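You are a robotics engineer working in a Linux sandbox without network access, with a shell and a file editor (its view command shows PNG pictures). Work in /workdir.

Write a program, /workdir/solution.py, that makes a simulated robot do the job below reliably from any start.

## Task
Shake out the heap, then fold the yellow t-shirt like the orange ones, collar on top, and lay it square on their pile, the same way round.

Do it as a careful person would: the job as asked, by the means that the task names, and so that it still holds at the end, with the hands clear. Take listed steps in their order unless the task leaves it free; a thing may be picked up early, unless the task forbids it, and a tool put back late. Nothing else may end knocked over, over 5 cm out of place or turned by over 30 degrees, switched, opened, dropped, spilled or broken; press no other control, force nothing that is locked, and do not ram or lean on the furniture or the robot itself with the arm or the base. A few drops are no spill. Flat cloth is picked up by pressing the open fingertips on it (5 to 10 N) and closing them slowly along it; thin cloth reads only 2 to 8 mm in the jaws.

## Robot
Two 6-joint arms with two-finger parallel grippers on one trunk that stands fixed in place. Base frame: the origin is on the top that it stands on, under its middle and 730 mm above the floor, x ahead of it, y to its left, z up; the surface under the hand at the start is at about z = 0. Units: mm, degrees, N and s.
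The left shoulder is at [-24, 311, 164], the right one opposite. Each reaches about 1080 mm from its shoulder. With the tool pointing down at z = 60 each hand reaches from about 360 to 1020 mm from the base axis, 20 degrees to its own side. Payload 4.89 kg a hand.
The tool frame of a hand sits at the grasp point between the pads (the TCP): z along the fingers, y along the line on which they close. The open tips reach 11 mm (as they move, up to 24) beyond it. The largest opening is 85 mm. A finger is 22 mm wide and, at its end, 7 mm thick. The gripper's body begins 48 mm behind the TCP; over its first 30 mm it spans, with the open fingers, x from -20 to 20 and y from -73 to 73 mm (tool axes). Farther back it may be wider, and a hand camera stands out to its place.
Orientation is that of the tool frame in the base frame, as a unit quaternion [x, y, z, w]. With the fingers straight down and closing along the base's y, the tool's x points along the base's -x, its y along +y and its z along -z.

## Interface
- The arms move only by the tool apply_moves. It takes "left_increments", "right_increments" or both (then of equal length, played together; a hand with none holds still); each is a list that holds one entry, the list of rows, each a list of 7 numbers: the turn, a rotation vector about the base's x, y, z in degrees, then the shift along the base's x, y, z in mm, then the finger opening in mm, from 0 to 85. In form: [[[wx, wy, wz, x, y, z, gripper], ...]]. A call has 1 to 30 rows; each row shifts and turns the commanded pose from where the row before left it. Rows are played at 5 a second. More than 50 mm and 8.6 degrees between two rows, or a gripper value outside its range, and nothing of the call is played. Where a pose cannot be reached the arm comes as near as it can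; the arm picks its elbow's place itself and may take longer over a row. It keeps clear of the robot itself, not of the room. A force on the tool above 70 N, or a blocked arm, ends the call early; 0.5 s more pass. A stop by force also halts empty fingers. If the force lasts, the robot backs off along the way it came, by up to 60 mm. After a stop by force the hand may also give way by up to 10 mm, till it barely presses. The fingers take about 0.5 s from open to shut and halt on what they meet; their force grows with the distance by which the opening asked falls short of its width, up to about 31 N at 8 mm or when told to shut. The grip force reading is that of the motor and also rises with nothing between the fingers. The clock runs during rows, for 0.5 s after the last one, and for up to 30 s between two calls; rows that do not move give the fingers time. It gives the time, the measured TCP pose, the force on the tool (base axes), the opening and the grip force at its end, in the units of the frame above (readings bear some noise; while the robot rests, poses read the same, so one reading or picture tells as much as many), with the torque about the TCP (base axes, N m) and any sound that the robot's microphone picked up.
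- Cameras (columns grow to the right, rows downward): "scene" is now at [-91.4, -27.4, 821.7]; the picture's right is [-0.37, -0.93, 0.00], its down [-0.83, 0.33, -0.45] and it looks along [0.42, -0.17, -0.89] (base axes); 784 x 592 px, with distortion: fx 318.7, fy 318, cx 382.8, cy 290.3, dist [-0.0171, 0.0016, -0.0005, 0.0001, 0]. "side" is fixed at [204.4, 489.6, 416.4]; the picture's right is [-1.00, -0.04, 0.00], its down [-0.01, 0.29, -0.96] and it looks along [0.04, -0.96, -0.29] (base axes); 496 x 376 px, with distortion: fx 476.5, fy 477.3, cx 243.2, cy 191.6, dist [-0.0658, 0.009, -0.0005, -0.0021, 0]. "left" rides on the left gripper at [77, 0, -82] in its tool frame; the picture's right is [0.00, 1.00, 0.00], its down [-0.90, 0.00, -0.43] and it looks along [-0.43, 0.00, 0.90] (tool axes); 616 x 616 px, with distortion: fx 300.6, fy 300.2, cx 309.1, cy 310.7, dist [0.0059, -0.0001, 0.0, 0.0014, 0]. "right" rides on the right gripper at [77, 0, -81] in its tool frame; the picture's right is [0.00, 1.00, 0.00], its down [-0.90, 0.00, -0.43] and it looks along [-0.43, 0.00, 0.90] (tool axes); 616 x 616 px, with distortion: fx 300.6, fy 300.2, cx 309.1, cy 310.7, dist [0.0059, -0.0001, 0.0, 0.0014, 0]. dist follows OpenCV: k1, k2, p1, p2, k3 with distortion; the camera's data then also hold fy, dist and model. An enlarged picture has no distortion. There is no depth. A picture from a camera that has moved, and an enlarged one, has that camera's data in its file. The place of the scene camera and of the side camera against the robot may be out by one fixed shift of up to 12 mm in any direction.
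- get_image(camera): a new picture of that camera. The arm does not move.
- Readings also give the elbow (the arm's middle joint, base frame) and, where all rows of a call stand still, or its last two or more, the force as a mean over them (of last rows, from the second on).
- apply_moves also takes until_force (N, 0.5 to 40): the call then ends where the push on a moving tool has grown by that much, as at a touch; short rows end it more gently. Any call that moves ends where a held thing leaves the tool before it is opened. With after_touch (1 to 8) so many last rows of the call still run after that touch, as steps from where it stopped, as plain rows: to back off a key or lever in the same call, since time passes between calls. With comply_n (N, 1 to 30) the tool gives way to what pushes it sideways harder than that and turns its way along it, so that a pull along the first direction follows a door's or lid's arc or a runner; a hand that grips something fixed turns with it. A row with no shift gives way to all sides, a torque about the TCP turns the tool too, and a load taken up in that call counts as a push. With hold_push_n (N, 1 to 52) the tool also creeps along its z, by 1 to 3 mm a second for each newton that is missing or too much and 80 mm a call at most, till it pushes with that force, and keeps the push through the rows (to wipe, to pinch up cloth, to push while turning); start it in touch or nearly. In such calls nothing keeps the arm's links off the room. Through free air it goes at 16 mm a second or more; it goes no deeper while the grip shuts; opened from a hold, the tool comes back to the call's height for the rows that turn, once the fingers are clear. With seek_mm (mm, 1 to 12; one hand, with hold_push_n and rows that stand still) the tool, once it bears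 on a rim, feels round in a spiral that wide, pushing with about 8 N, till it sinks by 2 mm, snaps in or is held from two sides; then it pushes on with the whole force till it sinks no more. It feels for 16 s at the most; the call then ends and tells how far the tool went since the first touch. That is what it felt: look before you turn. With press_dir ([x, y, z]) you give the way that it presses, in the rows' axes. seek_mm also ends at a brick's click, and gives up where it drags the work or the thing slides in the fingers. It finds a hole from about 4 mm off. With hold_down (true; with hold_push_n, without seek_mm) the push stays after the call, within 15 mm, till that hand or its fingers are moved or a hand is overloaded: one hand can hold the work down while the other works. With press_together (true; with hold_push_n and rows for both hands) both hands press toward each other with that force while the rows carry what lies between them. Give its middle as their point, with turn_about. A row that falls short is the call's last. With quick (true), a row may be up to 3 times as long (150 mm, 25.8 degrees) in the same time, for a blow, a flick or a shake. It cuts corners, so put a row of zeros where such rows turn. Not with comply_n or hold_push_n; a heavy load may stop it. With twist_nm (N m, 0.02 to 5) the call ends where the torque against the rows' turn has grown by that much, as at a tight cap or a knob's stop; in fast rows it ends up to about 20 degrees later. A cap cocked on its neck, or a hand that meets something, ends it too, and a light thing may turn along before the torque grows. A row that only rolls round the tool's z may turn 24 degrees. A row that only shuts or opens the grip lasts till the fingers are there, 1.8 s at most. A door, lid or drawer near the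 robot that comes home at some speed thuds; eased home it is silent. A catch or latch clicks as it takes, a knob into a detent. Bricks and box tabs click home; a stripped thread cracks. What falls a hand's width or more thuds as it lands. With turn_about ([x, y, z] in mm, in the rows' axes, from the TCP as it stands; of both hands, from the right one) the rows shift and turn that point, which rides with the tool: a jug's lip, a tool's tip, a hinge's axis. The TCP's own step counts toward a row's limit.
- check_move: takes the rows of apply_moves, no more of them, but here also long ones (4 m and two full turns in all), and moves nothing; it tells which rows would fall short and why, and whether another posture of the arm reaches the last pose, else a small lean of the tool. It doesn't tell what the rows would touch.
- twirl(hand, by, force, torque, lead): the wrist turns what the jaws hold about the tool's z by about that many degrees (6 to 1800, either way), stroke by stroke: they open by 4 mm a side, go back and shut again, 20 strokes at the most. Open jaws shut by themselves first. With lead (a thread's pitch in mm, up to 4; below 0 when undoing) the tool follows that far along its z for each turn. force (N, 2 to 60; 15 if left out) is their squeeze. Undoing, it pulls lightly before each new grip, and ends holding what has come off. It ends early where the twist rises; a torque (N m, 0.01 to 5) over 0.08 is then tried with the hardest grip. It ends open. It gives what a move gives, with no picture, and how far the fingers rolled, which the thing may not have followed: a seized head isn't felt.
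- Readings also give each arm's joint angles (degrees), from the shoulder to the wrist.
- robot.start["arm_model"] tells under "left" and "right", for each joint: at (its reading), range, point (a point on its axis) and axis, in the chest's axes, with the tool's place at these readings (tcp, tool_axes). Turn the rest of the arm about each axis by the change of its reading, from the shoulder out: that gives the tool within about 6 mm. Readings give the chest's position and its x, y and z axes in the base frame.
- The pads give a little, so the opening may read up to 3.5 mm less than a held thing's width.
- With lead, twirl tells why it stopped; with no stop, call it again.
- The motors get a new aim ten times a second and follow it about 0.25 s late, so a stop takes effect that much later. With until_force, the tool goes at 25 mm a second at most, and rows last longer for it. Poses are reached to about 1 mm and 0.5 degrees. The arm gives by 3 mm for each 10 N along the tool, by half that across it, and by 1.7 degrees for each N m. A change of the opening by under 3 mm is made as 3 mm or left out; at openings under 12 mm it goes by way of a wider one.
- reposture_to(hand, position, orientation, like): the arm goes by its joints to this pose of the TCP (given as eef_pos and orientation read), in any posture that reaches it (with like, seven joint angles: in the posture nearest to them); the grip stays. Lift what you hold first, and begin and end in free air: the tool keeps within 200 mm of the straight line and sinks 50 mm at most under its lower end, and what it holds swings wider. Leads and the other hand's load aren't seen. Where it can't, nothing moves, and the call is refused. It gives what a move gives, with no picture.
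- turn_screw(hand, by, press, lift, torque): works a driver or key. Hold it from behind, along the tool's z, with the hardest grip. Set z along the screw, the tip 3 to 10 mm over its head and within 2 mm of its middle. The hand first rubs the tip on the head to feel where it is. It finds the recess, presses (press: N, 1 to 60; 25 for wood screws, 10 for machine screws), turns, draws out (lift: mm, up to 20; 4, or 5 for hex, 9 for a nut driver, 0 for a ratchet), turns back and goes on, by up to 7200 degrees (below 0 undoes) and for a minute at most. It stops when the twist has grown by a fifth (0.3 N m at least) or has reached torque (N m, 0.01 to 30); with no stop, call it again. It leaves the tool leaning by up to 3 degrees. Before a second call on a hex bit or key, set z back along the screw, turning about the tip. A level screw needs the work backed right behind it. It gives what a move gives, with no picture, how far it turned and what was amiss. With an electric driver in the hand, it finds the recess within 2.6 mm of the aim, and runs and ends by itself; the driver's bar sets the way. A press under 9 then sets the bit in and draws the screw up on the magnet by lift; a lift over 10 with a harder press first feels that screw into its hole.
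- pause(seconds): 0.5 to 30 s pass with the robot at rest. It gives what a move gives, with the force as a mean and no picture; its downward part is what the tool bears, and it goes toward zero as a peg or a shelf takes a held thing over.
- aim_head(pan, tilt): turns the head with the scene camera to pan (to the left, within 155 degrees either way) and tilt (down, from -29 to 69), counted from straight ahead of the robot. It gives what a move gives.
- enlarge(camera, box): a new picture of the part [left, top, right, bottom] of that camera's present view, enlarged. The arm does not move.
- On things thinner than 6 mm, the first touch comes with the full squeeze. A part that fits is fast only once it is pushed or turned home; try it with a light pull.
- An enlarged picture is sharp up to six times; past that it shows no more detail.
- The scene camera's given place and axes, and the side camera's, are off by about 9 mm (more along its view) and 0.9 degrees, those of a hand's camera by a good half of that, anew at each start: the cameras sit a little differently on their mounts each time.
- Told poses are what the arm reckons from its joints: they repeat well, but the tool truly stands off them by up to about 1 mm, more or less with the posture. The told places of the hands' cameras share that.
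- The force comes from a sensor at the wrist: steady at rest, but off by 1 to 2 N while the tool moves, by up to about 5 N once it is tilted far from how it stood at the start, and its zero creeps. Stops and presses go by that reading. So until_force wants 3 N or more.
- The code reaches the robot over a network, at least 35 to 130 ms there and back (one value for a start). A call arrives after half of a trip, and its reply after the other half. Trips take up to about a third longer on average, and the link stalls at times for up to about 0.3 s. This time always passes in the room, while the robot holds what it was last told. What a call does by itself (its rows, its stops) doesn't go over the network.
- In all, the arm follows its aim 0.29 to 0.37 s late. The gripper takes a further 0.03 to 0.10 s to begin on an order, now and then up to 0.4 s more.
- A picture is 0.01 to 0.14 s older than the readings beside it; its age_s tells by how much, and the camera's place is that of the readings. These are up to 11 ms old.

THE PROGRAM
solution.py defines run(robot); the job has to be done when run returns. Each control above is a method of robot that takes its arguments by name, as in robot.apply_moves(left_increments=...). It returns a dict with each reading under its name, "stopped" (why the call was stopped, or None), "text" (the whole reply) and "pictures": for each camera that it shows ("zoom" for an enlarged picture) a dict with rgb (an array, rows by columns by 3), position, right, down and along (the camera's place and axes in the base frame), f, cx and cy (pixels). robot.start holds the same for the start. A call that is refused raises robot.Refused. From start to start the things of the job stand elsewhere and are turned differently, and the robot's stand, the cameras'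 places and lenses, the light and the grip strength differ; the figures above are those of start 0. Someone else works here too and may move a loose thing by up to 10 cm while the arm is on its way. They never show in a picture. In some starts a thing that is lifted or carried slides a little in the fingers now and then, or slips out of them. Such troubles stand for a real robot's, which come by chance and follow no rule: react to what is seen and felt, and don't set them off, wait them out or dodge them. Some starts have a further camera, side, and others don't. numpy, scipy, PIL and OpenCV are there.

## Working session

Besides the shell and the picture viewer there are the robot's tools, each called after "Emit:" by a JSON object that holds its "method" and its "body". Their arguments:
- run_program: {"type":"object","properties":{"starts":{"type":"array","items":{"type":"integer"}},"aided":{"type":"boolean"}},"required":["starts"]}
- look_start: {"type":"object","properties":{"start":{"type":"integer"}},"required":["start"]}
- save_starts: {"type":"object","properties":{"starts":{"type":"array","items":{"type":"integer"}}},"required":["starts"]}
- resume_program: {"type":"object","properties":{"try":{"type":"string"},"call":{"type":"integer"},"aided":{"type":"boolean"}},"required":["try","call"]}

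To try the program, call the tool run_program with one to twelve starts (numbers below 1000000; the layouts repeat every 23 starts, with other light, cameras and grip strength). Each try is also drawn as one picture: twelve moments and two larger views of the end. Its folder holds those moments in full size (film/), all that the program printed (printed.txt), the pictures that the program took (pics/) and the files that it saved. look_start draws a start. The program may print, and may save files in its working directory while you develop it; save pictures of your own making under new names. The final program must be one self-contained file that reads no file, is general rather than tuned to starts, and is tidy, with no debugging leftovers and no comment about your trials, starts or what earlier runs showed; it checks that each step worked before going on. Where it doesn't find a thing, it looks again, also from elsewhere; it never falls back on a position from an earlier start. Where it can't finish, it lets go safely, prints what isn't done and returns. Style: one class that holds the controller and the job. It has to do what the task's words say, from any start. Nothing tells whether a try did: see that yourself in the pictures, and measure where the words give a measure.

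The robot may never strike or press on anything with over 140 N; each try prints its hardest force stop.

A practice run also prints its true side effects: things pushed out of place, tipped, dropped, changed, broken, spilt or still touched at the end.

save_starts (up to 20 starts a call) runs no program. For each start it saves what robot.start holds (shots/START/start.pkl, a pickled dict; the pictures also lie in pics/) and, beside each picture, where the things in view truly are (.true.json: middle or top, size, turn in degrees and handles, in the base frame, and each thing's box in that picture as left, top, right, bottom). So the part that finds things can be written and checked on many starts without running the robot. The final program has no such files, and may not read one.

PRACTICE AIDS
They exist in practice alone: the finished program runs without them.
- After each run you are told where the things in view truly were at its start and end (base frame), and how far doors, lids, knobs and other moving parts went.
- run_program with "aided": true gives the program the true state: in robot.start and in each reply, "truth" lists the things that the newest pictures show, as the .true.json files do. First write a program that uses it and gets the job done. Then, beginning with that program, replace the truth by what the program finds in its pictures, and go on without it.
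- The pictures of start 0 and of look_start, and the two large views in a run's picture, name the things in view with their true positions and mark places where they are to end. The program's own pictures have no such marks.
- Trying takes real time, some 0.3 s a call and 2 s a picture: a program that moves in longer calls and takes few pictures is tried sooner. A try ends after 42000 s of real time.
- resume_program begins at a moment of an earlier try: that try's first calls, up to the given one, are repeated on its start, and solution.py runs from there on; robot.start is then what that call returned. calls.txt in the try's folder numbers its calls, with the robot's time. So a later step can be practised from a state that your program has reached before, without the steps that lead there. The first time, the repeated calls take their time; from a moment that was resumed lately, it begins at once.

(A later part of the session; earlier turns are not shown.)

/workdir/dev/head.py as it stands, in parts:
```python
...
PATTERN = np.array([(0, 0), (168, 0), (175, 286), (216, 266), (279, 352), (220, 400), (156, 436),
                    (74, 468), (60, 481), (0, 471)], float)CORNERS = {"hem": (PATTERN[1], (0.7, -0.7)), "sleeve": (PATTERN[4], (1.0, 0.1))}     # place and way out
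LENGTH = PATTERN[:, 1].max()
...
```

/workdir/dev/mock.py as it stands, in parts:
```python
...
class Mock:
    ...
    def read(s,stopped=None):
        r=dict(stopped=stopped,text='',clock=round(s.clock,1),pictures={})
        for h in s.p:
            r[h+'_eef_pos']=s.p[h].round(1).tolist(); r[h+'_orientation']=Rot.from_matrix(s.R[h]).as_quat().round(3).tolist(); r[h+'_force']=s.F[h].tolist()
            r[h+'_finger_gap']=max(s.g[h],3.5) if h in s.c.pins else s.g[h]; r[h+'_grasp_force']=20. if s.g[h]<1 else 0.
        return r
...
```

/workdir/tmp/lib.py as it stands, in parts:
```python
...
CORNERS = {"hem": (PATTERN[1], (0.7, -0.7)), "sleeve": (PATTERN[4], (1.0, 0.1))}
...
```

```bash
cd /workdir; cat dev/job.py
```

```text
    # ---------------------------------------------------------------- looking

    def withdrawal(self, hand):
        """Waypoints that open a hand and draw it back and up from where it is."""
        pose = self.pose(hand)
        if pose[2] > 200 and self.grip[hand] > 0:
            return [stop(lean=pose[4:6])] * 3
        back = pose[:3] - 25 * self.axes(pose)[:, 2]
        return [stop(lean=pose[4:6], grip=max(self.grip[hand], 34.0), rows=2), stop(back[:2], back[2] + 15, wish=pose[4:6]),
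                stop(z=max(back[2] + 70, 140), speed=550)]

    def aside(self, hand):
        """A waypoint out of the other hand's way."""
        return stop((self.wall_x - 330, self.wall_y + 1030) if hand == "left" else (self.wall_x - 230, self.wall_y + 250),
                    430, 0, speed=600)

    def go_and_look(self):
        """Let go, and take the right hand over the work place and the left one over the pile."""
        over_pile = self.pile[0] + [60, 0] if self.pile else (self.wall_x - 345, self.wall_y + 840)
        views = {"left": stop(over_pile, 430, 0, grip=85, speed=650, wish=(0, 0)),
                 "right": stop((self.wall_x - 250, self.wall_y + 400), 450, 0, grip=85, speed=650, wish=(0, 0))}
        busy = any(self.pose(h)[2] < 200 or self.grip[h] == 0 for h in HANDS)
        try:
            self.move(**{h: self.withdrawal(h) * busy + [views[h]] for h in HANDS})
        except NoWay:
            self.travel({h: self.withdrawal(h) for h in HANDS})
            self.travel({h: [views[h]] for h in HANDS})

    def search(self, finder, *hands):
        """What a finder makes of a hand's picture; if nothing, it looks again from other places."""
        starts = {h: self.pose(h) for h in hands}
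        for shift, hand in itertools.product((None, (-50, -70, 60), (-70, 70, 60), (30, 0, 80)), hands):
            try:
                if shift:
                    place = starts[hand][:3] + np.multiply(shift, [1, SIDE[hand], 1])
                    self.move(**{hand: [stop(place[:2], place[2], wish=(shift[0] / 5, 0))]})
                return finder(self.photograph(hand))
            except Trouble as trouble:
                reason = trouble
        raise reason

    def find_shirt(self, picture, height):
        """Masks of the shirt and of its motif."""
        colours = self.colours(picture, height)
        mask = self.shirt_mask(colours)
        unseen = ~colours["known"] & self.on_table(4)
        if (self.morph(mask, cv2.MORPH_DILATE, 5) & unseen).sum() > 60:
            raise Trouble("the yellow shirt is not in full view")
        return mask, (colours["green"] | colours["white"]) & self.morph(mask, cv2.MORPH_ERODE, 7)

    def locate_pile(self):
        def finder(picture):
            self.find_other_heap(picture)
            return self.find_pile(picture)

        self.pile = self.search(finder, "left", "right")
        self.obstacles["pile"] = (self.pile[0], 145.0, PILE_TOP)

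    def align_camera(self, hand):
        """Look at the pile from two opposite sides: half the difference is what the camera sits off."""
        middles, first = [], self.facing(hand, self.pile[0]) - 90
        for yaw in (first, first + 180):
            self.travel({OTHER[hand]: [self.aside(OTHER[hand])],
                         hand: [stop(self.pile[0] + 30 * direction(yaw), 440, yaw, grip=85, speed=650, wish=(0, 0))]})
            middles.append(self.find_pile(self.photograph(hand))[0])
        error = turned(first) @ (middles[0] - middles[1]) / 2
        if np.linalg.norm(error) < 16:
            self.camera_error[hand] = error

    def survey(self):
        """Find the walls and the pile, and align the hands' cameras on it."""
        self.find_walls([self.robot.start["pictures"][h] for h in HANDS])
        self.go_and_look()
        self.locate_pile()
        for hand in HANDS:
            with contextlib.suppress(Trouble):
                self.align_camera(hand)

    # ---------------------------------------------------------------- carrying with both hands

    def hand_line(self):
        """Middle, heading and length of the line from the right hand to the left one."""
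        left, right = self.pose("left")[:2], self.pose("right")[:2]
        return (left + right) / 2, heading(left - right), np.linalg.norm(left - right)

    def follow(self, hand, path, line, yaw, tilt):
        """A hand's poses at the bars of a path, when it starts on a line with this yaw and inward tilt."""
        poses, side = [], SIDE[hand]
        for bar, turn in zip(path, np.cumsum(wrap(np.diff([line] + [bar.line for bar in path])))):
            place = bar.middle + side * bar.span / 2 * direction(bar.line)
            lean = [-side * (tilt + (bar.inward or 0)), -bar.forward] @ turned(bar.line)
            facing = self.facing(hand, place - (WRIST_TO_TCP + TIP) * np.sin(np.radians(lean)))
            poses.append([*place, bar.z, np.clip(yaw + turn, facing - ROLL, facing + ROLL), *lean])
        return np.array(poses)

    def carry(self, path):
        """Take both hands, with the cloth between them, through a list of bars."""
        line, routes = self.hand_line()[1], {}
        for hand in HANDS:
            now = self.pose(hand)
            tilt = 0.0 if path[0].inward is None else -SIDE[hand] * now[4:6] @ direction(line)
            routes[hand] = [stop(pose[:2], bar.z, pose[3], speed=bar.speed, rows=bar.rows,
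                                 **({} if bar.inward is None else dict(wish=pose[4:6], firm=0.0 if bar.forward else 5.0)))
                            for bar, pose in zip(path, self.follow(hand, path, line, now[3], tilt))]
        self.move(**routes)
        self.check_hold(*HANDS)

    def hang(self, middle, height):
        """Lift the shirt with both hands side by side and pull it taut between them; return their span."""
        start, line, span = self.hand_line()
        turn = wrap(90 - line)
        self.carry([Bar(start + part * (middle - start), line + part * turn, span - 15, 100 + math.sqrt(part) * (height - 100), 500)
                    for part in np.linspace(0, 1, 2 + int(abs(turn) / 30))])
        rows = np.zeros((20, 7))
        for _ in range(2):
            rows[:, 4] = min(5.0, (600 - self.hand_line()[2]) / 40)
            if self.play({"left": rows, "right": -rows}, until_force=3.5) or self.hand_line()[2] > 590:
                break
        self.check_hold(*HANDS)
        return self.hand_line()[2] - 12

    # ---------------------------------------------------------------- shaking out

    @staticmethod
    def corner_grasp(tip, out):
        return Grasp(tip - INSET * out, closing_along(heading(out) + 90, heading(out)))

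    def choose_tip(self, mask, match):
        """The grasp for the right hand alone, and whether it is at the tip of a sleeve, which is best."""
        cloth = self.map_xy[self.morph(mask, cv2.MORPH_ERODE, 5)]
        middle = cloth[np.linalg.norm(cloth - cloth.mean(0), axis=1).argmin()]
        tips = [(3 * fill - np.linalg.norm(tip - middle) / 400, tip, out, False) for tip, out, fill in self.find_tips(mask)]
        if match and match["score"] > 450:
            for kind, side in itertools.product(CORNERS, (-1, 1)):
                corner = self.find_corner(mask, match, kind, side)
                if corner:
                    tips.append((-corner[2] * (3 if kind == "sleeve" else 1), *corner[:2], kind == "sleeve"))
        options = [(cost, self.corner_grasp(tip, out), sleeve) for cost, tip, out, sleeve in tips
                   if np.linalg.norm(tip - self.pile[0]) > 200] + [(3.0, Grasp(middle, closing_along(0, 90)), False)]
        return min(options, key=lambda option: option[0] + 0.3 * self.setbacks * self.chance.random()
                   + self.pinch_poses({"right": option[1]}, 0.0, alone=True)[1] / 4000)[1:]

    def shake_and_string_out(self):
        """Shake the shirt in the right hand and lay it in a line; return its far tip, way out and length."""
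        lane, end = self.wall_x - 135, self.wall_y + 120
        route = [stop(z=480 if self.over_pile(self.pose("right")[:2]) else 170), stop((lane - 70, end + 350), 590, speed=550)]
        route += [stop(z=z, speed=700) for z in (590, 480, 480, 590, 590, 480, 480, 590)]
        route += [stop((lane - 10, end + 540), 585, speed=450), stop(rows=2), stop((lane, end + 440), 470),
                  stop((lane, end + 70), 70, speed=450), stop((lane, end), 30, speed=350)]
        watch = stop((self.wall_x - 230, end + 480), 400, 0, grip=85, speed=600)
        self.move(right=route, left=[self.aside("left")] * (len(route) - 2) + [watch])
        self.check_hold("right")
        mask = self.shirt_mask(self.colours(self.photograph("left"), 6.0))
        here = self.pose("right")[:2]
        tips = self.find_tips(mask)
        if not tips:
            raise Trouble("no corner of the shirt sticks out")
        tip, out, _ = max(tips, key=lambda found: np.linalg.norm(found[0] - here))
        return tip, out, np.linalg.norm(tip - here)

    def shake_out(self, mask, match):
        """Shake the shirt by one tip after another till it hangs full length, then lay it out by both ends.

        From a sleeve the opposite hem corner hangs lowest, and the other way round.
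        """
        grasp, by_sleeve = self.choose_tip(mask, match)
        if grasp.place[1] > self.pose("left")[1] - 200:
            self.move(left=[self.aside("left")])
        for enough in (450, 540, 450, 420) if by_sleeve else (490, 520, 460, 470, 420):
            self.pinch({"right": grasp}, clearance=150.0)
            tip, out, length = self.shake_and_string_out()
            grasp = self.corner_grasp(tip, out)
            if length > enough:
                break
            self.move(right=self.withdrawal("right"), left=[self.aside("left")])
        else:
            raise Trouble("the shirt stays tangled")
        self.pinch({"left": grasp})
        self.lay_out(self.wall_y + 410, 1, 330.0)

    def lay_out(self, y, way, drop):
        """Hang the shirt from both hands, shake it and draw it out over the table, away from the robot or toward it."""
        height, middle = drop + 60, max(self.wall_x - 250, 300)
        span = self.hang(np.array([middle, y]), height)
        near, far = max(self.wall_x - 450, 205), self.wall_x - 70
        first, last = (near, far)[::way]
        path = [(middle, height + dz, 700, 1) for dz in (0, -90, -90, 0, 0)]
        path += [(first, height, 350, 1), (first, min(far - near + 20, drop + 25), 250, 3),
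                 (last - 50 * way, 70, 330, 1), (last, 20, 250, 1)]
        self.carry([Bar(np.array([x, y]), 90.0, span, z, speed, rows) for x, z, speed, rows in path])

    # ---------------------------------------------------------------- folding

    def fold_lines(self):
        """From the shirt's middle line to its side folds, at each hand; the folds widen a little when carried."""
        half = float(np.clip(self.pile[2][1] / 2 - 8, 90, 98))
        return {"right": half, "left": half - self.taper}

    def work_y(self):
        """The middle of a shirt that lies across before the robot, beside the pile."""
        return float(np.clip(self.pile[0][1] - 400, self.wall_y + 320, self.shoulder["right"][1] + 230))

    def edge_point(self, mask, place, out):
        """A place just inside the cloth's edge on the line through a place, going outward."""
        points = place + np.outer(np.arange(-30.0, 31.0), out)
        cols, rows = np.clip(np.rint(self.to_map(points)).astype(int), 0, np.subtract(MAP_SHAPE[::-1], 1)).T
        return (points[np.flatnonzero(mask[rows, cols]).max()] if mask[rows, cols].any() else place) - 16 * out

    def side_grasps(self, mask, match, side):
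        """Grasps at the hem and the shoulder of one side, whether both are on its fold line, and how sure that is."""
        axes, halves = match["frame"][1], self.fold_lines()
        place = np.array([side * halves["right"], np.interp(halves["right"], *PATTERN[7:4:-1].T)])
        (shoulder, local), shoulder_fit = self.refit(match, place, (-70 * side, 425), (170 * side, 490))
        if shoulder_fit < 0.56:
            return None
        shoulder = self.edge_point(mask, shoulder, local[1])
        (corner, local), hem_fit = self.refit(match, np.array([side * HEM, 0.0]), (20 * side, -5), (180 * side, 130))
        hem = self.edge_point(mask, corner - side * (HEM - halves["left"]) * local[0], -local[1])
        across = heading(axes[0])
        if min(shoulder_fit, hem_fit) > 0.66 and 395 < np.linalg.norm(shoulder - hem) < 470 and abs(axes[0, 0]) > 0.9:
            closings = closing_along(*(across + skew for skew in (0, -10, 10, -20, 20)))
            return Grasp(hem, closings), Grasp(shoulder, closings), True, shoulder_fit + hem_fit + 1
        corner = self.find_corner(mask, match, "hem", side)
        closings = closing_along(*(across + skew for skew in (0, -20, 20, -50, 50, 90)))
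        return corner and (self.corner_grasp(*corner[:2]), Grasp(shoulder, closings), False, shoulder_fit + corner[2])

    def side_hold(self, mask, match):
        """The best hold of one side of the shirt, if a side lies free with its shoulder to the right."""
        best, most = None, 0.0
        for side in (-1, 1):
            found = self.side_grasps(mask, match, side)
            if not found:
                continue
            hem, shoulder, on_line, sure = found
            turn = wrap(90 - heading(hem.place - shoulder.place))
            if abs(turn) > 115 or self.over_pile(hem.place) or self.over_pile(shoulder.place):
                continue
            grasps = {"left": hem._replace(turn=turn), "right": shoulder._replace(turn=turn)}
            merit = sure - self.pinch_poses(grasps, 0.0)[1] / 6000
            if merit > most:
                outward = side * direction(heading(match["frame"][1][0]) + turn)
                best, most = Hold(grasps, on_line, 1 if outward[0] > 0 else -1), merit
        return best

    def fold_sides(self, way):
        """Held along one fold line, its sleeve hangs behind; lay down the other sleeve, turn back and lay the body over it."""
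        y, halves = self.work_y(), self.fold_lines()
        half = halves["right"]
        crease = self.wall_x - np.clip(self.wall_x - 420, 80, 115) - (2 * half if way > 0 else 0)
        flap = REACH - half
        span = self.hang(np.array([crease + way * (flap + 15), y]), REACH + half - PLEAT + 25)
        routes = {}
        for hand in HANDS:
            body = 2 * halves[hand] - PLEAT - self.z_depth
            path = [(flap + 5, body + flap + 12, 200, 1), (-10, body, 200, 1), (-10, body, 200, 2), (50, body - 35, 200, 1),
                    (body - 43, 62, 200, 1), (body - 2, 14, 150, 1)]
            routes[hand] = [stop((crease + way * ahead, y + SIDE[hand] * span / 2), z, speed=speed, rows=rows)
                            for ahead, z, speed, rows in path]
        self.sides_folded = True
        self.move(**routes)
        self.check_hold(*HANDS)

    def measure(self, mask, motif, guess):
        """The box of a folded shirt, with the heading of its collar; what juts out at its ends and sides; the motif's offset."""
        if motif.sum() < 600:
            raise Trouble("the motif is not on top")
        middle, angle, size = self.fit_box(mask, guess)
        local = (self.outline(mask) - middle) @ turned(angle).T
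        jutting = np.stack([-local.min(0), local.max(0)]) - size / 2
        return middle, angle, size, jutting, (self.map_xy[motif].mean(0) - middle) @ turned(angle).T

    def find_strip(self, mask, motif):
        """Middle, heading of the collar and size of the shirt, if it lies face up with both sides folded under well."""
        if motif.sum() < 600:
            return None
        middle, angle, size, jutting, offset = self.measure(mask, motif, -90.0)
        self.note("box", middle, angle, size, jutting, offset)  # DEV
        if (np.abs(size - [LENGTH - 8, sum(self.fold_lines().values()) + 5]) < [35, 22]).all() \
                and (jutting < [32, 24]).all() and offset[0] > 0 and abs(offset[1]) < 22:
            return middle, angle, size
        return None

    # ---------------------------------------------------------------- stacking

    def way_to_pile(self, waist, line, span, length):
        """The bars that lift the shirt by its waist, turn it and lay it on the pile from the collar end."""
        middle, angle, _ = self.pile
        ahead, drop, inward = direction(angle), length / 2 - WAIST_PLEAT, self.inward
        end = middle - (length / 4 - WAIST_PLEAT - self.end_shift) * ahead
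        first, top = end + (drop + self.pile_lead) * ahead, PILE_TOP + drop + 30
        path = [Bar(waist, line, span, 50, 200, inward=0), Bar(waist, line, span, drop + 15, 260, inward=inward)]
        path += [Bar(waist + part * (first - waist), line + part * wrap(angle + 90 - line), span, top, 260, inward=inward)
                 for part in (0.25, 0.5, 0.75, 1.0)]
        return path + [Bar(first, angle + 90, span, top - self.sink, rows=6, inward=inward),
                       Bar(end + 140 * ahead, angle + 90, span, PILE_TOP + 125, self.lay_speed, inward=inward),
                       Bar(end + 50 * ahead, angle + 90, span, PILE_TOP + 66, self.lay_speed, inward=inward / 2, forward=15),
                       Bar(end, angle + 90, span, PILE_TOP + 20, 130, inward=0, forward=15)]

    def waist_grasps(self, path):
        """Grasps square to the shirt at the first bar, tilted so that the arms have room all the way as they are."""
        path = [path[0]._replace(z=5)] + path
        line, tilts, poses = path[0].line, np.arange(-15, 31, 5), {}
        for hand in HANDS:      # the cameras point away from each other
            poses[hand] = np.array([self.follow(hand, path, line, line - 90 - 90 * SIDE[hand], tilt) for tilt in tilts])
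        left, right = np.broadcast_arrays(poses["left"][:, None], poses["right"])
        costs = self.crowding("left", left, right)[0] + self.crowding("right", right, left)[0]
        costs = costs @ ([3.0] + [0.1 if bar.forward else 1.0 for bar in path[1:]]) + 0.5 * np.add.outer(tilts ** 2, tilts ** 2)
        picks = np.unravel_index(costs.argmin(), costs.shape)
        self.note("waist", costs.min(), tilts[list(picks)])  # DEV
        return {h: Grasp(poses[h][pick, 0, :2], [poses[h][pick, 0, 3]], tilts=[tilts[pick]]) for h, pick in zip(HANDS, picks)}

    def stack(self, strip):
        """Lift the shirt by its waist, so that it hangs in two halves, and lay it on the pile, collar up."""
        self.locate_pile()
        waist, collar, (length, width) = strip
        span = max(width - 2 * self.waist_inset, 100.0)
        grasps = self.waist_grasps(self.way_to_pile(waist + self.waist_shift * direction(collar), collar + 90, span, length))
        self.pinch(grasps, 3.0, 2 * WAIST_PLEAT + 4, push=9.0)
        self.sides_folded = False
        waist, line, span = self.hand_line()
        self.carry(self.way_to_pile(waist, line, span + 3, length))

    def check_pile(self):
        """Look at the shirt on the pile from above and from both sides; raise what is wrong with it."""
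        self.go_and_look()
        middle, angle, size = self.pile
        mask, motif = self.search(lambda picture: self.find_shirt(picture, PILE_TOP + 13), "left")
        own_middle, own_angle, own_size, jutting, offset = self.measure(mask, motif, angle)
        shift = turned(angle) @ (own_middle - middle)
        self.note("packet", shift, wrap(own_angle - angle), own_size, size, jutting, offset)  # DEV
        reach = []
        for hand in HANDS:
            outward = direction(angle + 65 * SIDE[hand])
            with contextlib.suppress(Trouble):
                view = stop(middle + 200 * outward, 290, heading(-outward), wish=-28 * outward, speed=600)
                self.travel({hand: [view], OTHER[hand]: [self.aside(OTHER[hand])]})
                side_mask = self.shirt_mask(self.colours(self.photograph(hand), PILE_TOP))
                reach.append(np.percentile(SIDE[hand] * (self.outline(side_mask) - middle) @ direction(angle + 90), 99))
        self.note("reach", np.array(reach))  # DEV
        if (np.abs(own_size - size - [12, 8]) > 25).any() or (np.abs(shift) + np.abs(own_size - size - [12, 8]) / 2 > 25).any():
            raise Trouble("the shirt does not lie square on the pile")
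        if abs(offset[1]) > 25 or (jutting > [28, 22]).any() or max(reach, default=0) > size[1] / 2 + 45:
            raise Trouble("the shirt on the pile is not folded neatly")

    # ---------------------------------------------------------------- the job

    def set_down(self):
        """Bring whatever the hands still hold down to the table."""
        held = [h for h in HANDS if self.holds(h) and self.pose(h)[2] > 120]
        if len(held) == 2:
            middle, line, span = self.hand_line()
            place = np.array([self.wall_x - 130, self.wall_y + 410])
            self.carry([Bar(middle, line, span - 10, 350), Bar(place - [130, 0], 90.0, span - 10, 350), Bar(place, 90.0, span - 10, 30)])
        elif held:
            hand, other = held[0], OTHER[held[0]]
            self.move(**{other: self.withdrawal(other) + [self.aside(other)]})
            self.move(**{hand: [stop(z=520), stop((self.wall_x - 170, self.wall_y + 620)),
                                stop((self.wall_x - 150, self.wall_y + 380), 40)]})

    def next_step(self):
        """Look at the shirt and do what it needs next; tell whether it has been laid on the pile."""
        self.go_and_look()
        mask, motif = self.search(lambda picture: self.find_shirt(picture, 9.0 if self.sides_folded else 4.0), "right", "left")
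        self.repeats += 1
        strip = self.find_strip(mask, motif) if self.sides_folded and self.repeats < 3 else None
        if strip:
            self.stack(strip)
            return True
        self.sides_folded = False
        match = self.match_pattern(mask)
        hold = self.side_hold(mask, match) if match and match["score"] > 380 and self.repeats < 6 else None
        if hold is None:
            self.repeats = 0
            self.shake_out(mask, match)
            return False
        origin, axes = match["frame"]
        face_up = (np.linalg.norm(self.map_xy[motif] - origin - 325 * axes[1], axis=1) < 90).sum() > 25
        self.note("hold", hold[1:], face_up)  # DEV
        self.pinch(hold.grasps)
        if hold.on_line and face_up:
            self.fold_sides(hold.way)
            self.repeats = 0
        else:
            self.lay_out(self.work_y(), hold.way if face_up else -hold.way, REACH + self.fold_lines()["right"] - PLEAT)
        return False

    def work(self):
        """Do the job; tell what is not done, if anything."""
        undone = "the time has run out"
        while self.state["clock"] < TIME_LIMIT and self.setbacks < 15:
            stacked = False
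            try:
                if self.pile is None:
                    self.survey()
                stacked = self.next_step()
                if stacked:
                    self.check_pile()
                    return None
            except Trouble as trouble:
                self.note("TROUBLE", str(trouble))  # DEV
                undone = str(trouble)
                self.setbacks += 1
                if stacked and self.state["clock"] > self.redo_until:
                    break
                with contextlib.suppress(Trouble):
                    self.set_down()
        return undone

    def run(self):
        undone = self.work()
        with contextlib.suppress(Trouble):
            self.go_and_look()
        if undone:
            print(f"The yellow t-shirt does not lie neatly folded on the pile: {undone}.")
```

```bash
cd /workdir; python3 - <<'E'
s=open('dev/head.py').read()
s=s.replace("float)CORNERS","float)\nCORNERS")
open('dev/head.py','w').write(s)
E
cat dev/ctl.py
```

```text
class ShirtFolder:
    def __init__(self, robot):
        self.robot = robot
        self.state = dict(robot.start)
        chest = np.array(self.state["chest position"], float)
        self.shoulder = {h: chest + self.state["arm_model"][h]["point"][0] for h in HANDS}
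        self.grip = {h: 85.0 if self.gap(h) > 80 else self.gap(h) for h in HANDS}
        self.camera_error = {h: np.zeros(2) for h in HANDS}     # of what it sees on the table, at yaw 0
        self.wall_x, self.wall_y = np.inf, -np.inf
        self.obstacles = {}             # name -> (middle, radius, height)
        self.pile = None                # middle, heading of the collar end, length and width
        self.sides_folded = False
        self.repeats = self.setbacks = 0
        self.chance = np.random.default_rng(0)
        steps = np.arange(-80.0, 81.0, 10.0)
        leans = np.stack(np.meshgrid(steps, steps), -1).reshape(-1, 2)
        self.leans = leans[np.linalg.norm(leans, axis=1) <= 81]
        rows, cols = np.indices(MAP_SHAPE)
        self.map_xy = self.to_table(np.stack([cols, rows], -1))

    # ---------------------------------------------------------------- readings

    def call(self, name, **arguments):
        reply = getattr(self.robot, name)(**arguments)
        self.state.update(reply)
        return reply

    def gap(self, hand):
        return float(self.state[hand + "_finger_gap"])

    def force(self, hand):
        return np.array(self.state[hand + "_force"], float)

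    def pose(self, hand):
        """Fingertip place, yaw and lean of a hand as one vector."""
        axes = Rotation.from_quat(self.state[hand + "_orientation"]).as_matrix()
        along = axes[:, 2]
        lean = unit(along[:2]) * math.degrees(math.acos(np.clip(-along[2], -1, 1)))
        flat = self.axes(np.array([0, 0, 0, 0, *lean])).T @ axes
        yaw = -math.degrees(math.atan2(flat[1, 0], flat[0, 0]))
        tcp = np.array(self.state[hand + "_eef_pos"])
        facing = self.facing(hand, tcp - WRIST_TO_TCP * along)
        return np.array([*(tcp + TIP * along), facing + wrap(yaw - facing), *lean])

    # ---------------------------------------------------------------- arm model

    @staticmethod
    def axes(poses):
        """Tool axes for poses (x, y, z, yaw, lean to x, lean to y)."""
        flat = np.radians(np.reshape(poses, (-1, 6)))
        zero = np.zeros(len(flat))
        lean = Rotation.from_rotvec(np.stack([flat[:, 5], -flat[:, 4], zero], 1))
        yaw = Rotation.from_rotvec(np.stack([zero, zero, flat[:, 3]], 1))
        return ((lean * yaw).as_matrix() @ DOWN).reshape(np.shape(poses)[:-1] + (3, 3))

    def facing(self, hand, wrist):
        """The yaw at which the last joint is in the middle of its range, with the wrist over a place."""
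        out = wrist[:2] - self.shoulder[hand][:2]
        offset = math.degrees(math.asin(min(WRIST_SIDE / np.linalg.norm(out), 1)))
        return heading(out) + SIDE[hand] * offset

    def arm(self, hand, poses):
        """Balls that cover the arm at these poses, their radii, and how far the joints are from their ends."""
        mirror = np.array([1.0, -SIDE[hand], 1.0])
        axes = self.axes(poses) * mirror[:, None]
        x, y, z = axes[..., 0], axes[..., 1], axes[..., 2]
        base, tip = self.shoulder[hand] * mirror, poses[..., :3] * mirror
        wrist = tip - (WRIST_TO_TCP + TIP) * z
        out = wrist - base
        radius = np.hypot(out[..., 0], out[..., 1])
        pan = np.arctan2(out[..., 1], out[..., 0]) - np.arcsin(WRIST_SIDE / np.maximum(radius, WRIST_SIDE + 1))
        zero = np.zeros_like(pan)
        ahead = np.stack([np.cos(pan), np.sin(pan), zero], -1)
        side = np.stack([-np.sin(pan), np.cos(pan), zero], -1)
        link = unit(np.cross(z, side))
        knee = wrist - WRIST_AHEAD * link
        far, high = ((knee - base) * ahead).sum(-1), knee[..., 2] - base[2]
        span = np.hypot(far, high)
        cosine = (UPPER_ARM ** 2 + span ** 2 - FOREARM ** 2) / (2 * UPPER_ARM * np.maximum(span, 1))
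        rise = np.arctan2(high, far) + np.arccos(np.clip(cosine, -1, 1))
        elbow = base + UPPER_ARM * (np.cos(rise)[..., None] * ahead + np.sin(rise)[..., None] * [0, 0, 1])
        cuff = knee - 127 * side
        roll = np.degrees(np.arctan2((np.cross(link, -x) * z).sum(-1), -(link * x).sum(-1)))
        balls = [(tip - 45 * z, 28), (tip - 90 * z + 38 * y, 26), (tip - 90 * z - 38 * y, 26),
                 (tip + 77 * x - 106 * z, 24), (tip - 145 * z, 48),
                 (wrist + 55 * z, 44), (wrist - 20 * z, 50), (knee - 15 * link, 48), (knee - 64 * side, 44),
                 (cuff - 15 * side, 48), (0.75 * cuff + 0.25 * elbow, 42), (0.5 * cuff + 0.5 * elbow, 44),
                 (0.25 * cuff + 0.75 * elbow, 44), (elbow + 10 * side, 64), (elbow + 150 * side, 102),
                 (0.33 * base + 0.67 * elbow + 138 * side, 58), (0.67 * base + 0.33 * elbow + 138 * side, 58),
                 (base + 150 * side, 98), (base + 0 * side, 96), (base + 0 * side - [0, 0, 130], 82)]
        room = np.stack([UPPER_ARM + FOREARM - span, span - 135, radius - WRIST_SIDE - 10,
                         6 * (168 - np.abs(roll)), 300 * (0.9 - np.abs((z * side).sum(-1)))], -1)
        centres = np.stack([b[0] for b in balls], -2) * mirror
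        return centres.astype(np.float32), np.array([b[1] for b in balls], np.float32), room

    @staticmethod
    def ball_gaps(a, a_radii, b, b_radii):
        square = (a * a).sum(-1)[..., :, None] + (b * b).sum(-1)[..., None, :] - 2 * a @ np.swapaxes(b, -1, -2)
        gaps = np.sqrt(np.maximum(square, 0)) - a_radii[:, None] - b_radii
        return gaps.reshape(gaps.shape[:-2] + (-1,))

    def crowding(self, hand, poses, other=None):
        """Cost of poses by their nearness to walls, things, the robot and the joints' ends; and the least gap."""
        balls, radii, room = self.arm(hand, poses)
        moving, size = balls[..., :17, :], radii[:17]
        gaps = [room, self.wall_x - moving[..., 0] - size, moving[..., 1] - self.wall_y - size,
                moving[..., 1:, 2] - size[1:] + 10,
                np.concatenate([self.ball_gaps(balls[..., :7, :], radii[:7], balls[..., 10:17, :], radii[10:17]) - 20,
                                self.ball_gaps(balls[..., :10, :], radii[:10], balls[..., 17:, :], radii[17:])], -1)]
        mast = [8.0, 0.0] + np.clip(moving[..., 2:3] - 100, 0, 800) * [-0.16, 0.0]
        gaps.append(np.linalg.norm(moving[..., :2] - mast, axis=-1) - size - 22)
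        for middle, radius, height in self.obstacles.values():
            beside = np.linalg.norm(moving[..., :2] - middle, axis=-1) - radius
            gaps.append(np.maximum(beside, moving[..., 2] - height) - size + 15)
        if other is not None:
            other_balls, other_radii, _ = self.arm(OTHER[hand], other)
            gaps.append(self.ball_gaps(balls[..., :15, :], radii[:15], other_balls[..., :18, :], other_radii[:18]) - 3)
        self.parts = gaps  # DEV
        gaps = np.concatenate(gaps, -1)
        return (np.maximum(35 - gaps, 0) ** 2 + 10 * np.maximum(5 - gaps, 0) ** 2).sum(-1), gaps.min(-1)

    # ---------------------------------------------------------------- moving

    def timetable(self, routes):
        """Rows (pose, opening, wished lean, its weights) of the hands through their waypoints; free leans are NaN."""
        now = {h: np.array([*self.pose(h), self.grip[h], *self.pose(h)[4:6], 0.02, routes[h][0]["firm"]]) for h in routes}
        table = {h: [now[h].copy()] for h in routes}
        for index in range(max(map(len, routes.values()))):
            goals, count = {}, 1
            for hand, route in routes.items():
                point = route[index] if index < len(route) else stop(lean=None if np.isnan(now[hand][4]) else now[hand][4:6])
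                goal = now[hand].copy()
                goal[4:6], goal[7:] = np.nan, (0, 0, 0.02 if point["wish"] is None else 0.4, point["firm"])
                for key, part in (("xy", slice(0, 2)), ("z", 2), ("yaw", 3), ("lean", slice(4, 6)), ("grip", 6),
                                  ("lean", slice(7, 9)), ("wish", slice(7, 9))):
                    if point[key] is not None:
                        goal[part] = point[key]
                change = goal - now[hand]
                count = max(count, point["rows"], math.ceil(abs(change[3]) / 20 - 0.1),
                            math.ceil(np.linalg.norm(change[:3]) / (point["speed"] * ROW_TIME) - 0.1))
                goals[hand] = goal
            for hand, goal in goals.items():
                rows = now[hand] + np.outer(np.arange(1, count + 1) / count, goal - now[hand])
                if not np.abs(goal[4:6] - now[hand][4:6]).max() < 3:
                    rows[:, 4:6] = np.nan
                rows[-1] = goal
                table[hand].extend(rows)
                now[hand] = goal
        return {h: np.array(rows) for h, rows in table.items()}

    def choose_leans(self, hand, rows, other):
        """Fill the free leans of a hand's rows with the smoothest ones that keep the arm clear."""
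        free = np.isnan(rows[:, 4])
        if not free.any():
            return rows
        options = np.repeat(rows[:, None, :6], len(self.leans), 1)
        options[free, :, 4:6] = self.leans + (rows[free, None, 7:9] + 5) % 10 - 5
        cost = np.zeros(options.shape[:2])
        cost[free] = self.crowding(hand, options[free], None if other is None else other[free, None, :6])[0]
        off = options[..., 4:6] - rows[:, None, 7:9]
        sideways = (off * np.array([direction(yaw) for yaw in rows[:, 3]])[:, None]).sum(-1)
        cost += rows[:, 9:10] * (off ** 2).sum(-1) + rows[:, 10:] * sideways ** 2
        total, came_from = cost[0], []
        for i in range(1, len(rows)):
            a, b = options[i, :, 4:6], options[i - 1, :, 4:6]
            steps = total + 0.6 * ((a * a).sum(1)[:, None] + (b * b).sum(1) - 2 * a @ b.T)
            came_from.append(steps.argmin(1))
            total = cost[i] + steps.min(1)
        picks = [int(total.argmin())]
        for back in reversed(came_from):
            picks.append(int(back[picks[-1]]))
        leans = options[np.arange(len(rows)), picks[::-1], 4:6]
        rows = rows.copy()
        rows[free, 4:6] = ndimage.convolve1d(leans, [0.25, 0.5, 0.25], axis=0, mode="nearest")[free]
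        return rows

    def plan(self, routes):
        """Rows (pose and opening) for the hands that move, clear of the room and of each other."""
        table = self.timetable(routes)
        count = len(next(iter(table.values())))
        plan = {h: None if h in table else np.tile(self.pose(h), (count, 1)) for h in HANDS}
        for hand in list(table) + list(table)[:len(table) - 1]:
            plan[hand] = self.choose_leans(hand, table[hand], plan[OTHER[hand]])
        turns = np.max([np.linalg.norm(np.diff(plan[h][:, 3:6], axis=0), axis=1) for h in table], 0)
        times = np.concatenate([[0]] + [i + np.arange(1, n + 1) / n
                                        for i, n in enumerate(np.maximum(np.ceil(turns / 23), 1))])
        plan = {h: np.stack([np.interp(times, np.arange(count), c) for c in plan[h].T[:7]], 1) for h in HANDS}
        for hand in table:
            gaps = self.crowding(hand, plan[hand][:, :6], plan[OTHER[hand]][:, :6])[1]
            self.check_gaps(hand, gaps, plan[hand])
        return {h: plan[h] for h in table}

    def check_gaps(self, hand, gaps, rows):
        if gaps.min() < min(gaps[0], 0) - 6:
            raise NoWay(f"no free way for the {hand} arm")

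    def move(self, **routes):
        """Take the hands through their waypoints together."""
        plan, increments = self.plan(routes), {}
        for hand, rows in plan.items():
            axes = self.axes(rows[:, :6])
            tcp = rows[:, :3] - TIP * axes[:, :, 2]
            pressing = self.force(hand)[2]
            if pressing > 3:            # the commanded pose lies under the measured one
                tcp[0, 2] -= 0.3 * min(pressing, 20)
            turns = Rotation.from_matrix(axes[1:] @ np.swapaxes(axes[:-1], 1, 2)).as_rotvec(degrees=True)
            increments[hand] = np.column_stack([turns, np.diff(tcp, axis=0), np.clip(rows[1:, 6], 0, 85)])
        for first in range(0, len(increments[hand]), 30):
            stopped = self.play({h: rows[first:first + 30] for h, rows in increments.items()}, quick=True)
            miss = max(np.linalg.norm(self.pose(h)[:3] - rows[:first + 31][-1, :3]) for h, rows in plan.items())
            if stopped or miss > 14:
                raise Trouble(f"a move ended early: {stopped or 'out of reach'}")

    def travel(self, routes):
        """Take empty hands through their waypoints: together, else one after the other."""
        for hands in (list(routes), list(routes)[:1], list(routes)[1:]):
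            try:
                if hands:
                    self.move(**{h: routes[h] for h in hands})
                    break
            except NoWay:
                continue
        else:
            raise NoWay("no free way for the arms")
        if len(hands) < len(routes):
            self.move(**{h: route for h, route in routes.items() if h not in hands})

    def play(self, increments, **options):
        """Play rows as they are; tell why they were stopped, if they were."""
        rows = {h + "_increments": [np.round(part, 3).tolist()] for h, part in increments.items()}
        try:
            reply = self.call("apply_moves", **rows, **options)
        except self.robot.Refused as refusal:
            raise Trouble(f"a move was refused: {refusal}")
        self.grip.update({h: float(part[-1][6]) for h, part in increments.items()})
        return reply["stopped"]

    # ---------------------------------------------------------------- seeing

    @staticmethod
    def to_table(pixels):
        pixels = np.asarray(pixels, float)
        return np.stack([MAP_X - MAP_STEP * pixels[..., 1], MAP_Y - MAP_STEP * pixels[..., 0]], -1)

    @staticmethod
    def to_map(points):
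        points = np.asarray(points, float)
        return np.stack([MAP_Y - points[..., 1], MAP_X - points[..., 0]], -1) / MAP_STEP

    @staticmethod
    def project(picture, points):
        rays = np.asarray(points, np.float32) - picture["position"].astype(np.float32)
        rays = rays @ np.stack([picture["right"], picture["down"], picture["along"]], 1).astype(np.float32)
        depth = np.maximum(rays[..., 2], 1)
        x, y = np.clip(rays[..., 0] / depth, -2, 2), np.clip(rays[..., 1] / depth, -2, 2)
        k1, k2, p1, p2, _ = map(float, picture.get("dist", np.zeros(5)))
        r2 = x * x + y * y
        gain = 1 + k1 * r2 + k2 * r2 * r2
        u = x * gain + 2 * p1 * x * y + p2 * (r2 + 2 * x * x)
        v = y * gain + 2 * p2 * x * y + p1 * (r2 + 2 * y * y)
        return picture["f"] * u + picture["cx"], picture.get("fy", picture["f"]) * v + picture["cy"]

    def photograph(self, hand):
        """A hand camera's picture, with the first row that the fingers may hide."""
        picture = dict(self.call("get_image", camera=hand)["pictures"][hand])
        pose = self.pose(hand)
        edge = pose[:3] + self.axes(pose) @ [12, 0, 0 if self.gap(hand) < 70 else -10]
        picture["last_row"] = float(self.project(picture, edge)[1]) - 8
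        picture["position"] = picture["position"] - [*(self.camera_error[hand] @ turned(pose[3])), 0]
        return picture

    def top_view(self, picture, height=0.0):
        """Log colours of the plane at this height, seen from above, and where they are known."""
        u, v = self.project(picture, np.dstack([self.map_xy, np.full(MAP_SHAPE, height)]))
        rows, cols = picture["rgb"].shape[:2]
        known = (u > 1) & (u < cols - 2) & (v > 1) & (v < min(rows - 2, picture.get("last_row", rows)))
        rgb = cv2.GaussianBlur(picture["rgb"].astype(np.float32), (0, 0), 0.6)
        return np.log(cv2.remap(rgb, u, v, cv2.INTER_LINEAR) + 6), known

    def on_table(self, margin=0.0):
        return (self.map_xy[..., 0] < self.wall_x - margin) & (self.map_xy[..., 1] > self.wall_y + margin)

    def colours(self, picture, height=0.0):
        """Masks of the colours in a top view, told apart against the colour of the table."""
        logs, known = self.top_view(picture, height)
        red, blue = logs[..., 0] - logs[..., 1], logs[..., 1] - logs[..., 2]
        hue, light = blue - 1.5 * red, logs[..., 1]
        known &= self.on_table(-4)
        wood = known & (hue < 0.1) & (red > 0.1) & (red < 0.42) & (self.map_xy[..., 0] > 100)
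        if wood.sum() < 500:
            raise Trouble("the table is not in view")
        red, blue, hue, light = (c - np.median(c[wood][::7]) for c in (red, blue, hue, light))
        return dict(known=known, light=light,
                    yellow=known & (hue > 0.27) & (blue > 0.1) & (red > -0.32) & (light > -0.7),
                    green=known & (hue > 0.35) & (red <= -0.32) & (blue > -0.2) & (light > -0.7),
                    white=known & (light > 0.35) & (red < -0.15) & (blue <= 0.1),
                    orange=known & (red > 0.08) & (blue > 0.05) & (hue < 0.1) & (light + red > 0.3),
                    reddish=known & (red > 0.1) & (light > -0.9),
                    blue=known & (red < -0.36) & (blue < -0.42))

    @staticmethod
    def largest(mask):
        count, labels, stats, _ = cv2.connectedComponentsWithStats(mask.astype(np.uint8), connectivity=4)
        return labels == 1 + np.argmax(stats[1:, cv2.CC_STAT_AREA]) if count > 1 else np.zeros_like(mask)

    @staticmethod
    def morph(mask, operation, size):
        disc = cv2.getStructuringElement(cv2.MORPH_ELLIPSE, (size, size))
        return cv2.morphologyEx(mask.astype(np.uint8), operation, disc) > 0

    @staticmethod
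    def filled(mask):
        outlines, _ = cv2.findContours(mask.astype(np.uint8), cv2.RETR_EXTERNAL, cv2.CHAIN_APPROX_SIMPLE)
        return cv2.drawContours(np.zeros(mask.shape, np.uint8), outlines, -1, 1, -1) > 0

    @staticmethod
    def hull(mask):
        canvas = np.zeros(mask.shape, np.uint8)
        if mask.any():
            cv2.fillConvexPoly(canvas, cv2.convexHull(cv2.findNonZero(mask.astype(np.uint8))), 1)
        return canvas > 0

    def shirt_mask(self, colours):
        yellow = self.morph(colours["yellow"], cv2.MORPH_OPEN, 3)
        body = self.largest(self.morph(yellow | colours["green"], cv2.MORPH_CLOSE, 3))
        if (body & yellow).sum() * MAP_STEP ** 2 < 3000:
            raise Trouble("the yellow shirt is not in view")
        return self.filled(body)

    def outline(self, mask):
        outlines, _ = cv2.findContours(mask.astype(np.uint8), cv2.RETR_EXTERNAL, cv2.CHAIN_APPROX_NONE)
        return self.to_table(max(outlines, key=len)[:, 0])

    # ---------------------------------------------------------------- pinching

    def pinch_poses(self, grasps, height, alone=False):
        """For each hand's grasp, the pose with most room; and the cost of these poses."""
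        options = {}
        for hand, grasp in grasps.items():
            poses, costs = [], []
            for rank, yaw in enumerate(grasp.yaws):
                rolls = np.abs([yaw, yaw + grasp.turn]) * (len(grasp.yaws) > 1)
                for tilt in grasp.tilts:
                    poses.append([*grasp.place, height, yaw, *(tilt * direction(yaw))])
                    costs.append(120 * (rank // 2) + 0.4 * tilt ** 2 + 0.005 * (rolls ** 2).sum()
                                 + 0.02 * (np.maximum(rolls - 110, 0) ** 3).sum())
            poses = np.array(poses)
            costs = costs + self.crowding(hand, poses)[0] + 0.5 * self.crowding(hand, poses + [0, 0, 60, 0, 0, 0])[0]
            best = np.argsort(costs)[:32]
            options[hand] = poses[best], costs[best]
        if alone:
            return {hand: poses[best[0]]}, costs[best[0]]
        for hand in HANDS:
            options.setdefault(hand, (self.pose(hand)[None], np.zeros(1)))
        (left, left_costs), (right, right_costs) = options["left"], options["right"]
        pairs = self.crowding("left", np.repeat(left[:, None], len(right), 1), right[None])[0]
        pairs += left_costs[:, None] + right_costs - self.crowding("left", left)[0][:, None]
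        i, j = np.unravel_index(pairs.argmin(), pairs.shape)
        return {h: pose for h, pose in (("left", left[i]), ("right", right[j])) if h in grasps}, pairs[i, j]

    def approach(self, grasps, height, opening, clearance):
        """Bring the open fingertips just over their places: both together, else one after the other."""
        routes = {}
        for hand, pose in self.pinch_poses(grasps, height)[0].items():
            lean = pose[4:6]
            level = height + 2 + 11 * math.sin(math.radians(np.linalg.norm(lean)))
            routes[hand] = [stop(pose[:2], height + clearance, pose[3], grip=opening, speed=650, wish=lean),
                            stop(z=level + 14, lean=lean, speed=550), stop(z=level, lean=lean)]
        self.travel(routes)

    def over_pile(self, place):
        return np.linalg.norm(place - self.pile[0]) < 165

    def pinch(self, grasps, height=0.0, opening=OPENING, clearance=110.0, push=7.0):
        """Press the open fingertips on the cloth at each hand's place and shut them slowly along it."""
        if any(self.over_pile(grasp.place) for grasp in grasps.values()):
            height = PILE_TOP + 20
        self.approach(grasps, height, opening, clearance)
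        wait = 4 + round(height / 3.5)
        closing = np.linspace(opening, 12, round(opening / 8))[1:]
        rows = np.zeros((wait + len(closing) + 2, 7))
        rows[:, 6] = np.concatenate([np.full(wait, opening), closing, [0, 0]])
        rows[wait:, 3] = 0.6 * (-1) ** np.arange(len(closing) + 2)    # rows that move do not wait for the fingers
        self.play({h: rows[:-1] for h in grasps}, hold_push_n=push)
        self.check_hold(*grasps)

    def holds(self, hand):
        return self.grip[hand] == 0 and 1.0 < self.gap(hand) < 30

    def check_hold(self, *hands):
        for hand in hands:
            if not self.holds(hand):
                raise Trouble(f"the {hand} hand holds no cloth")
```

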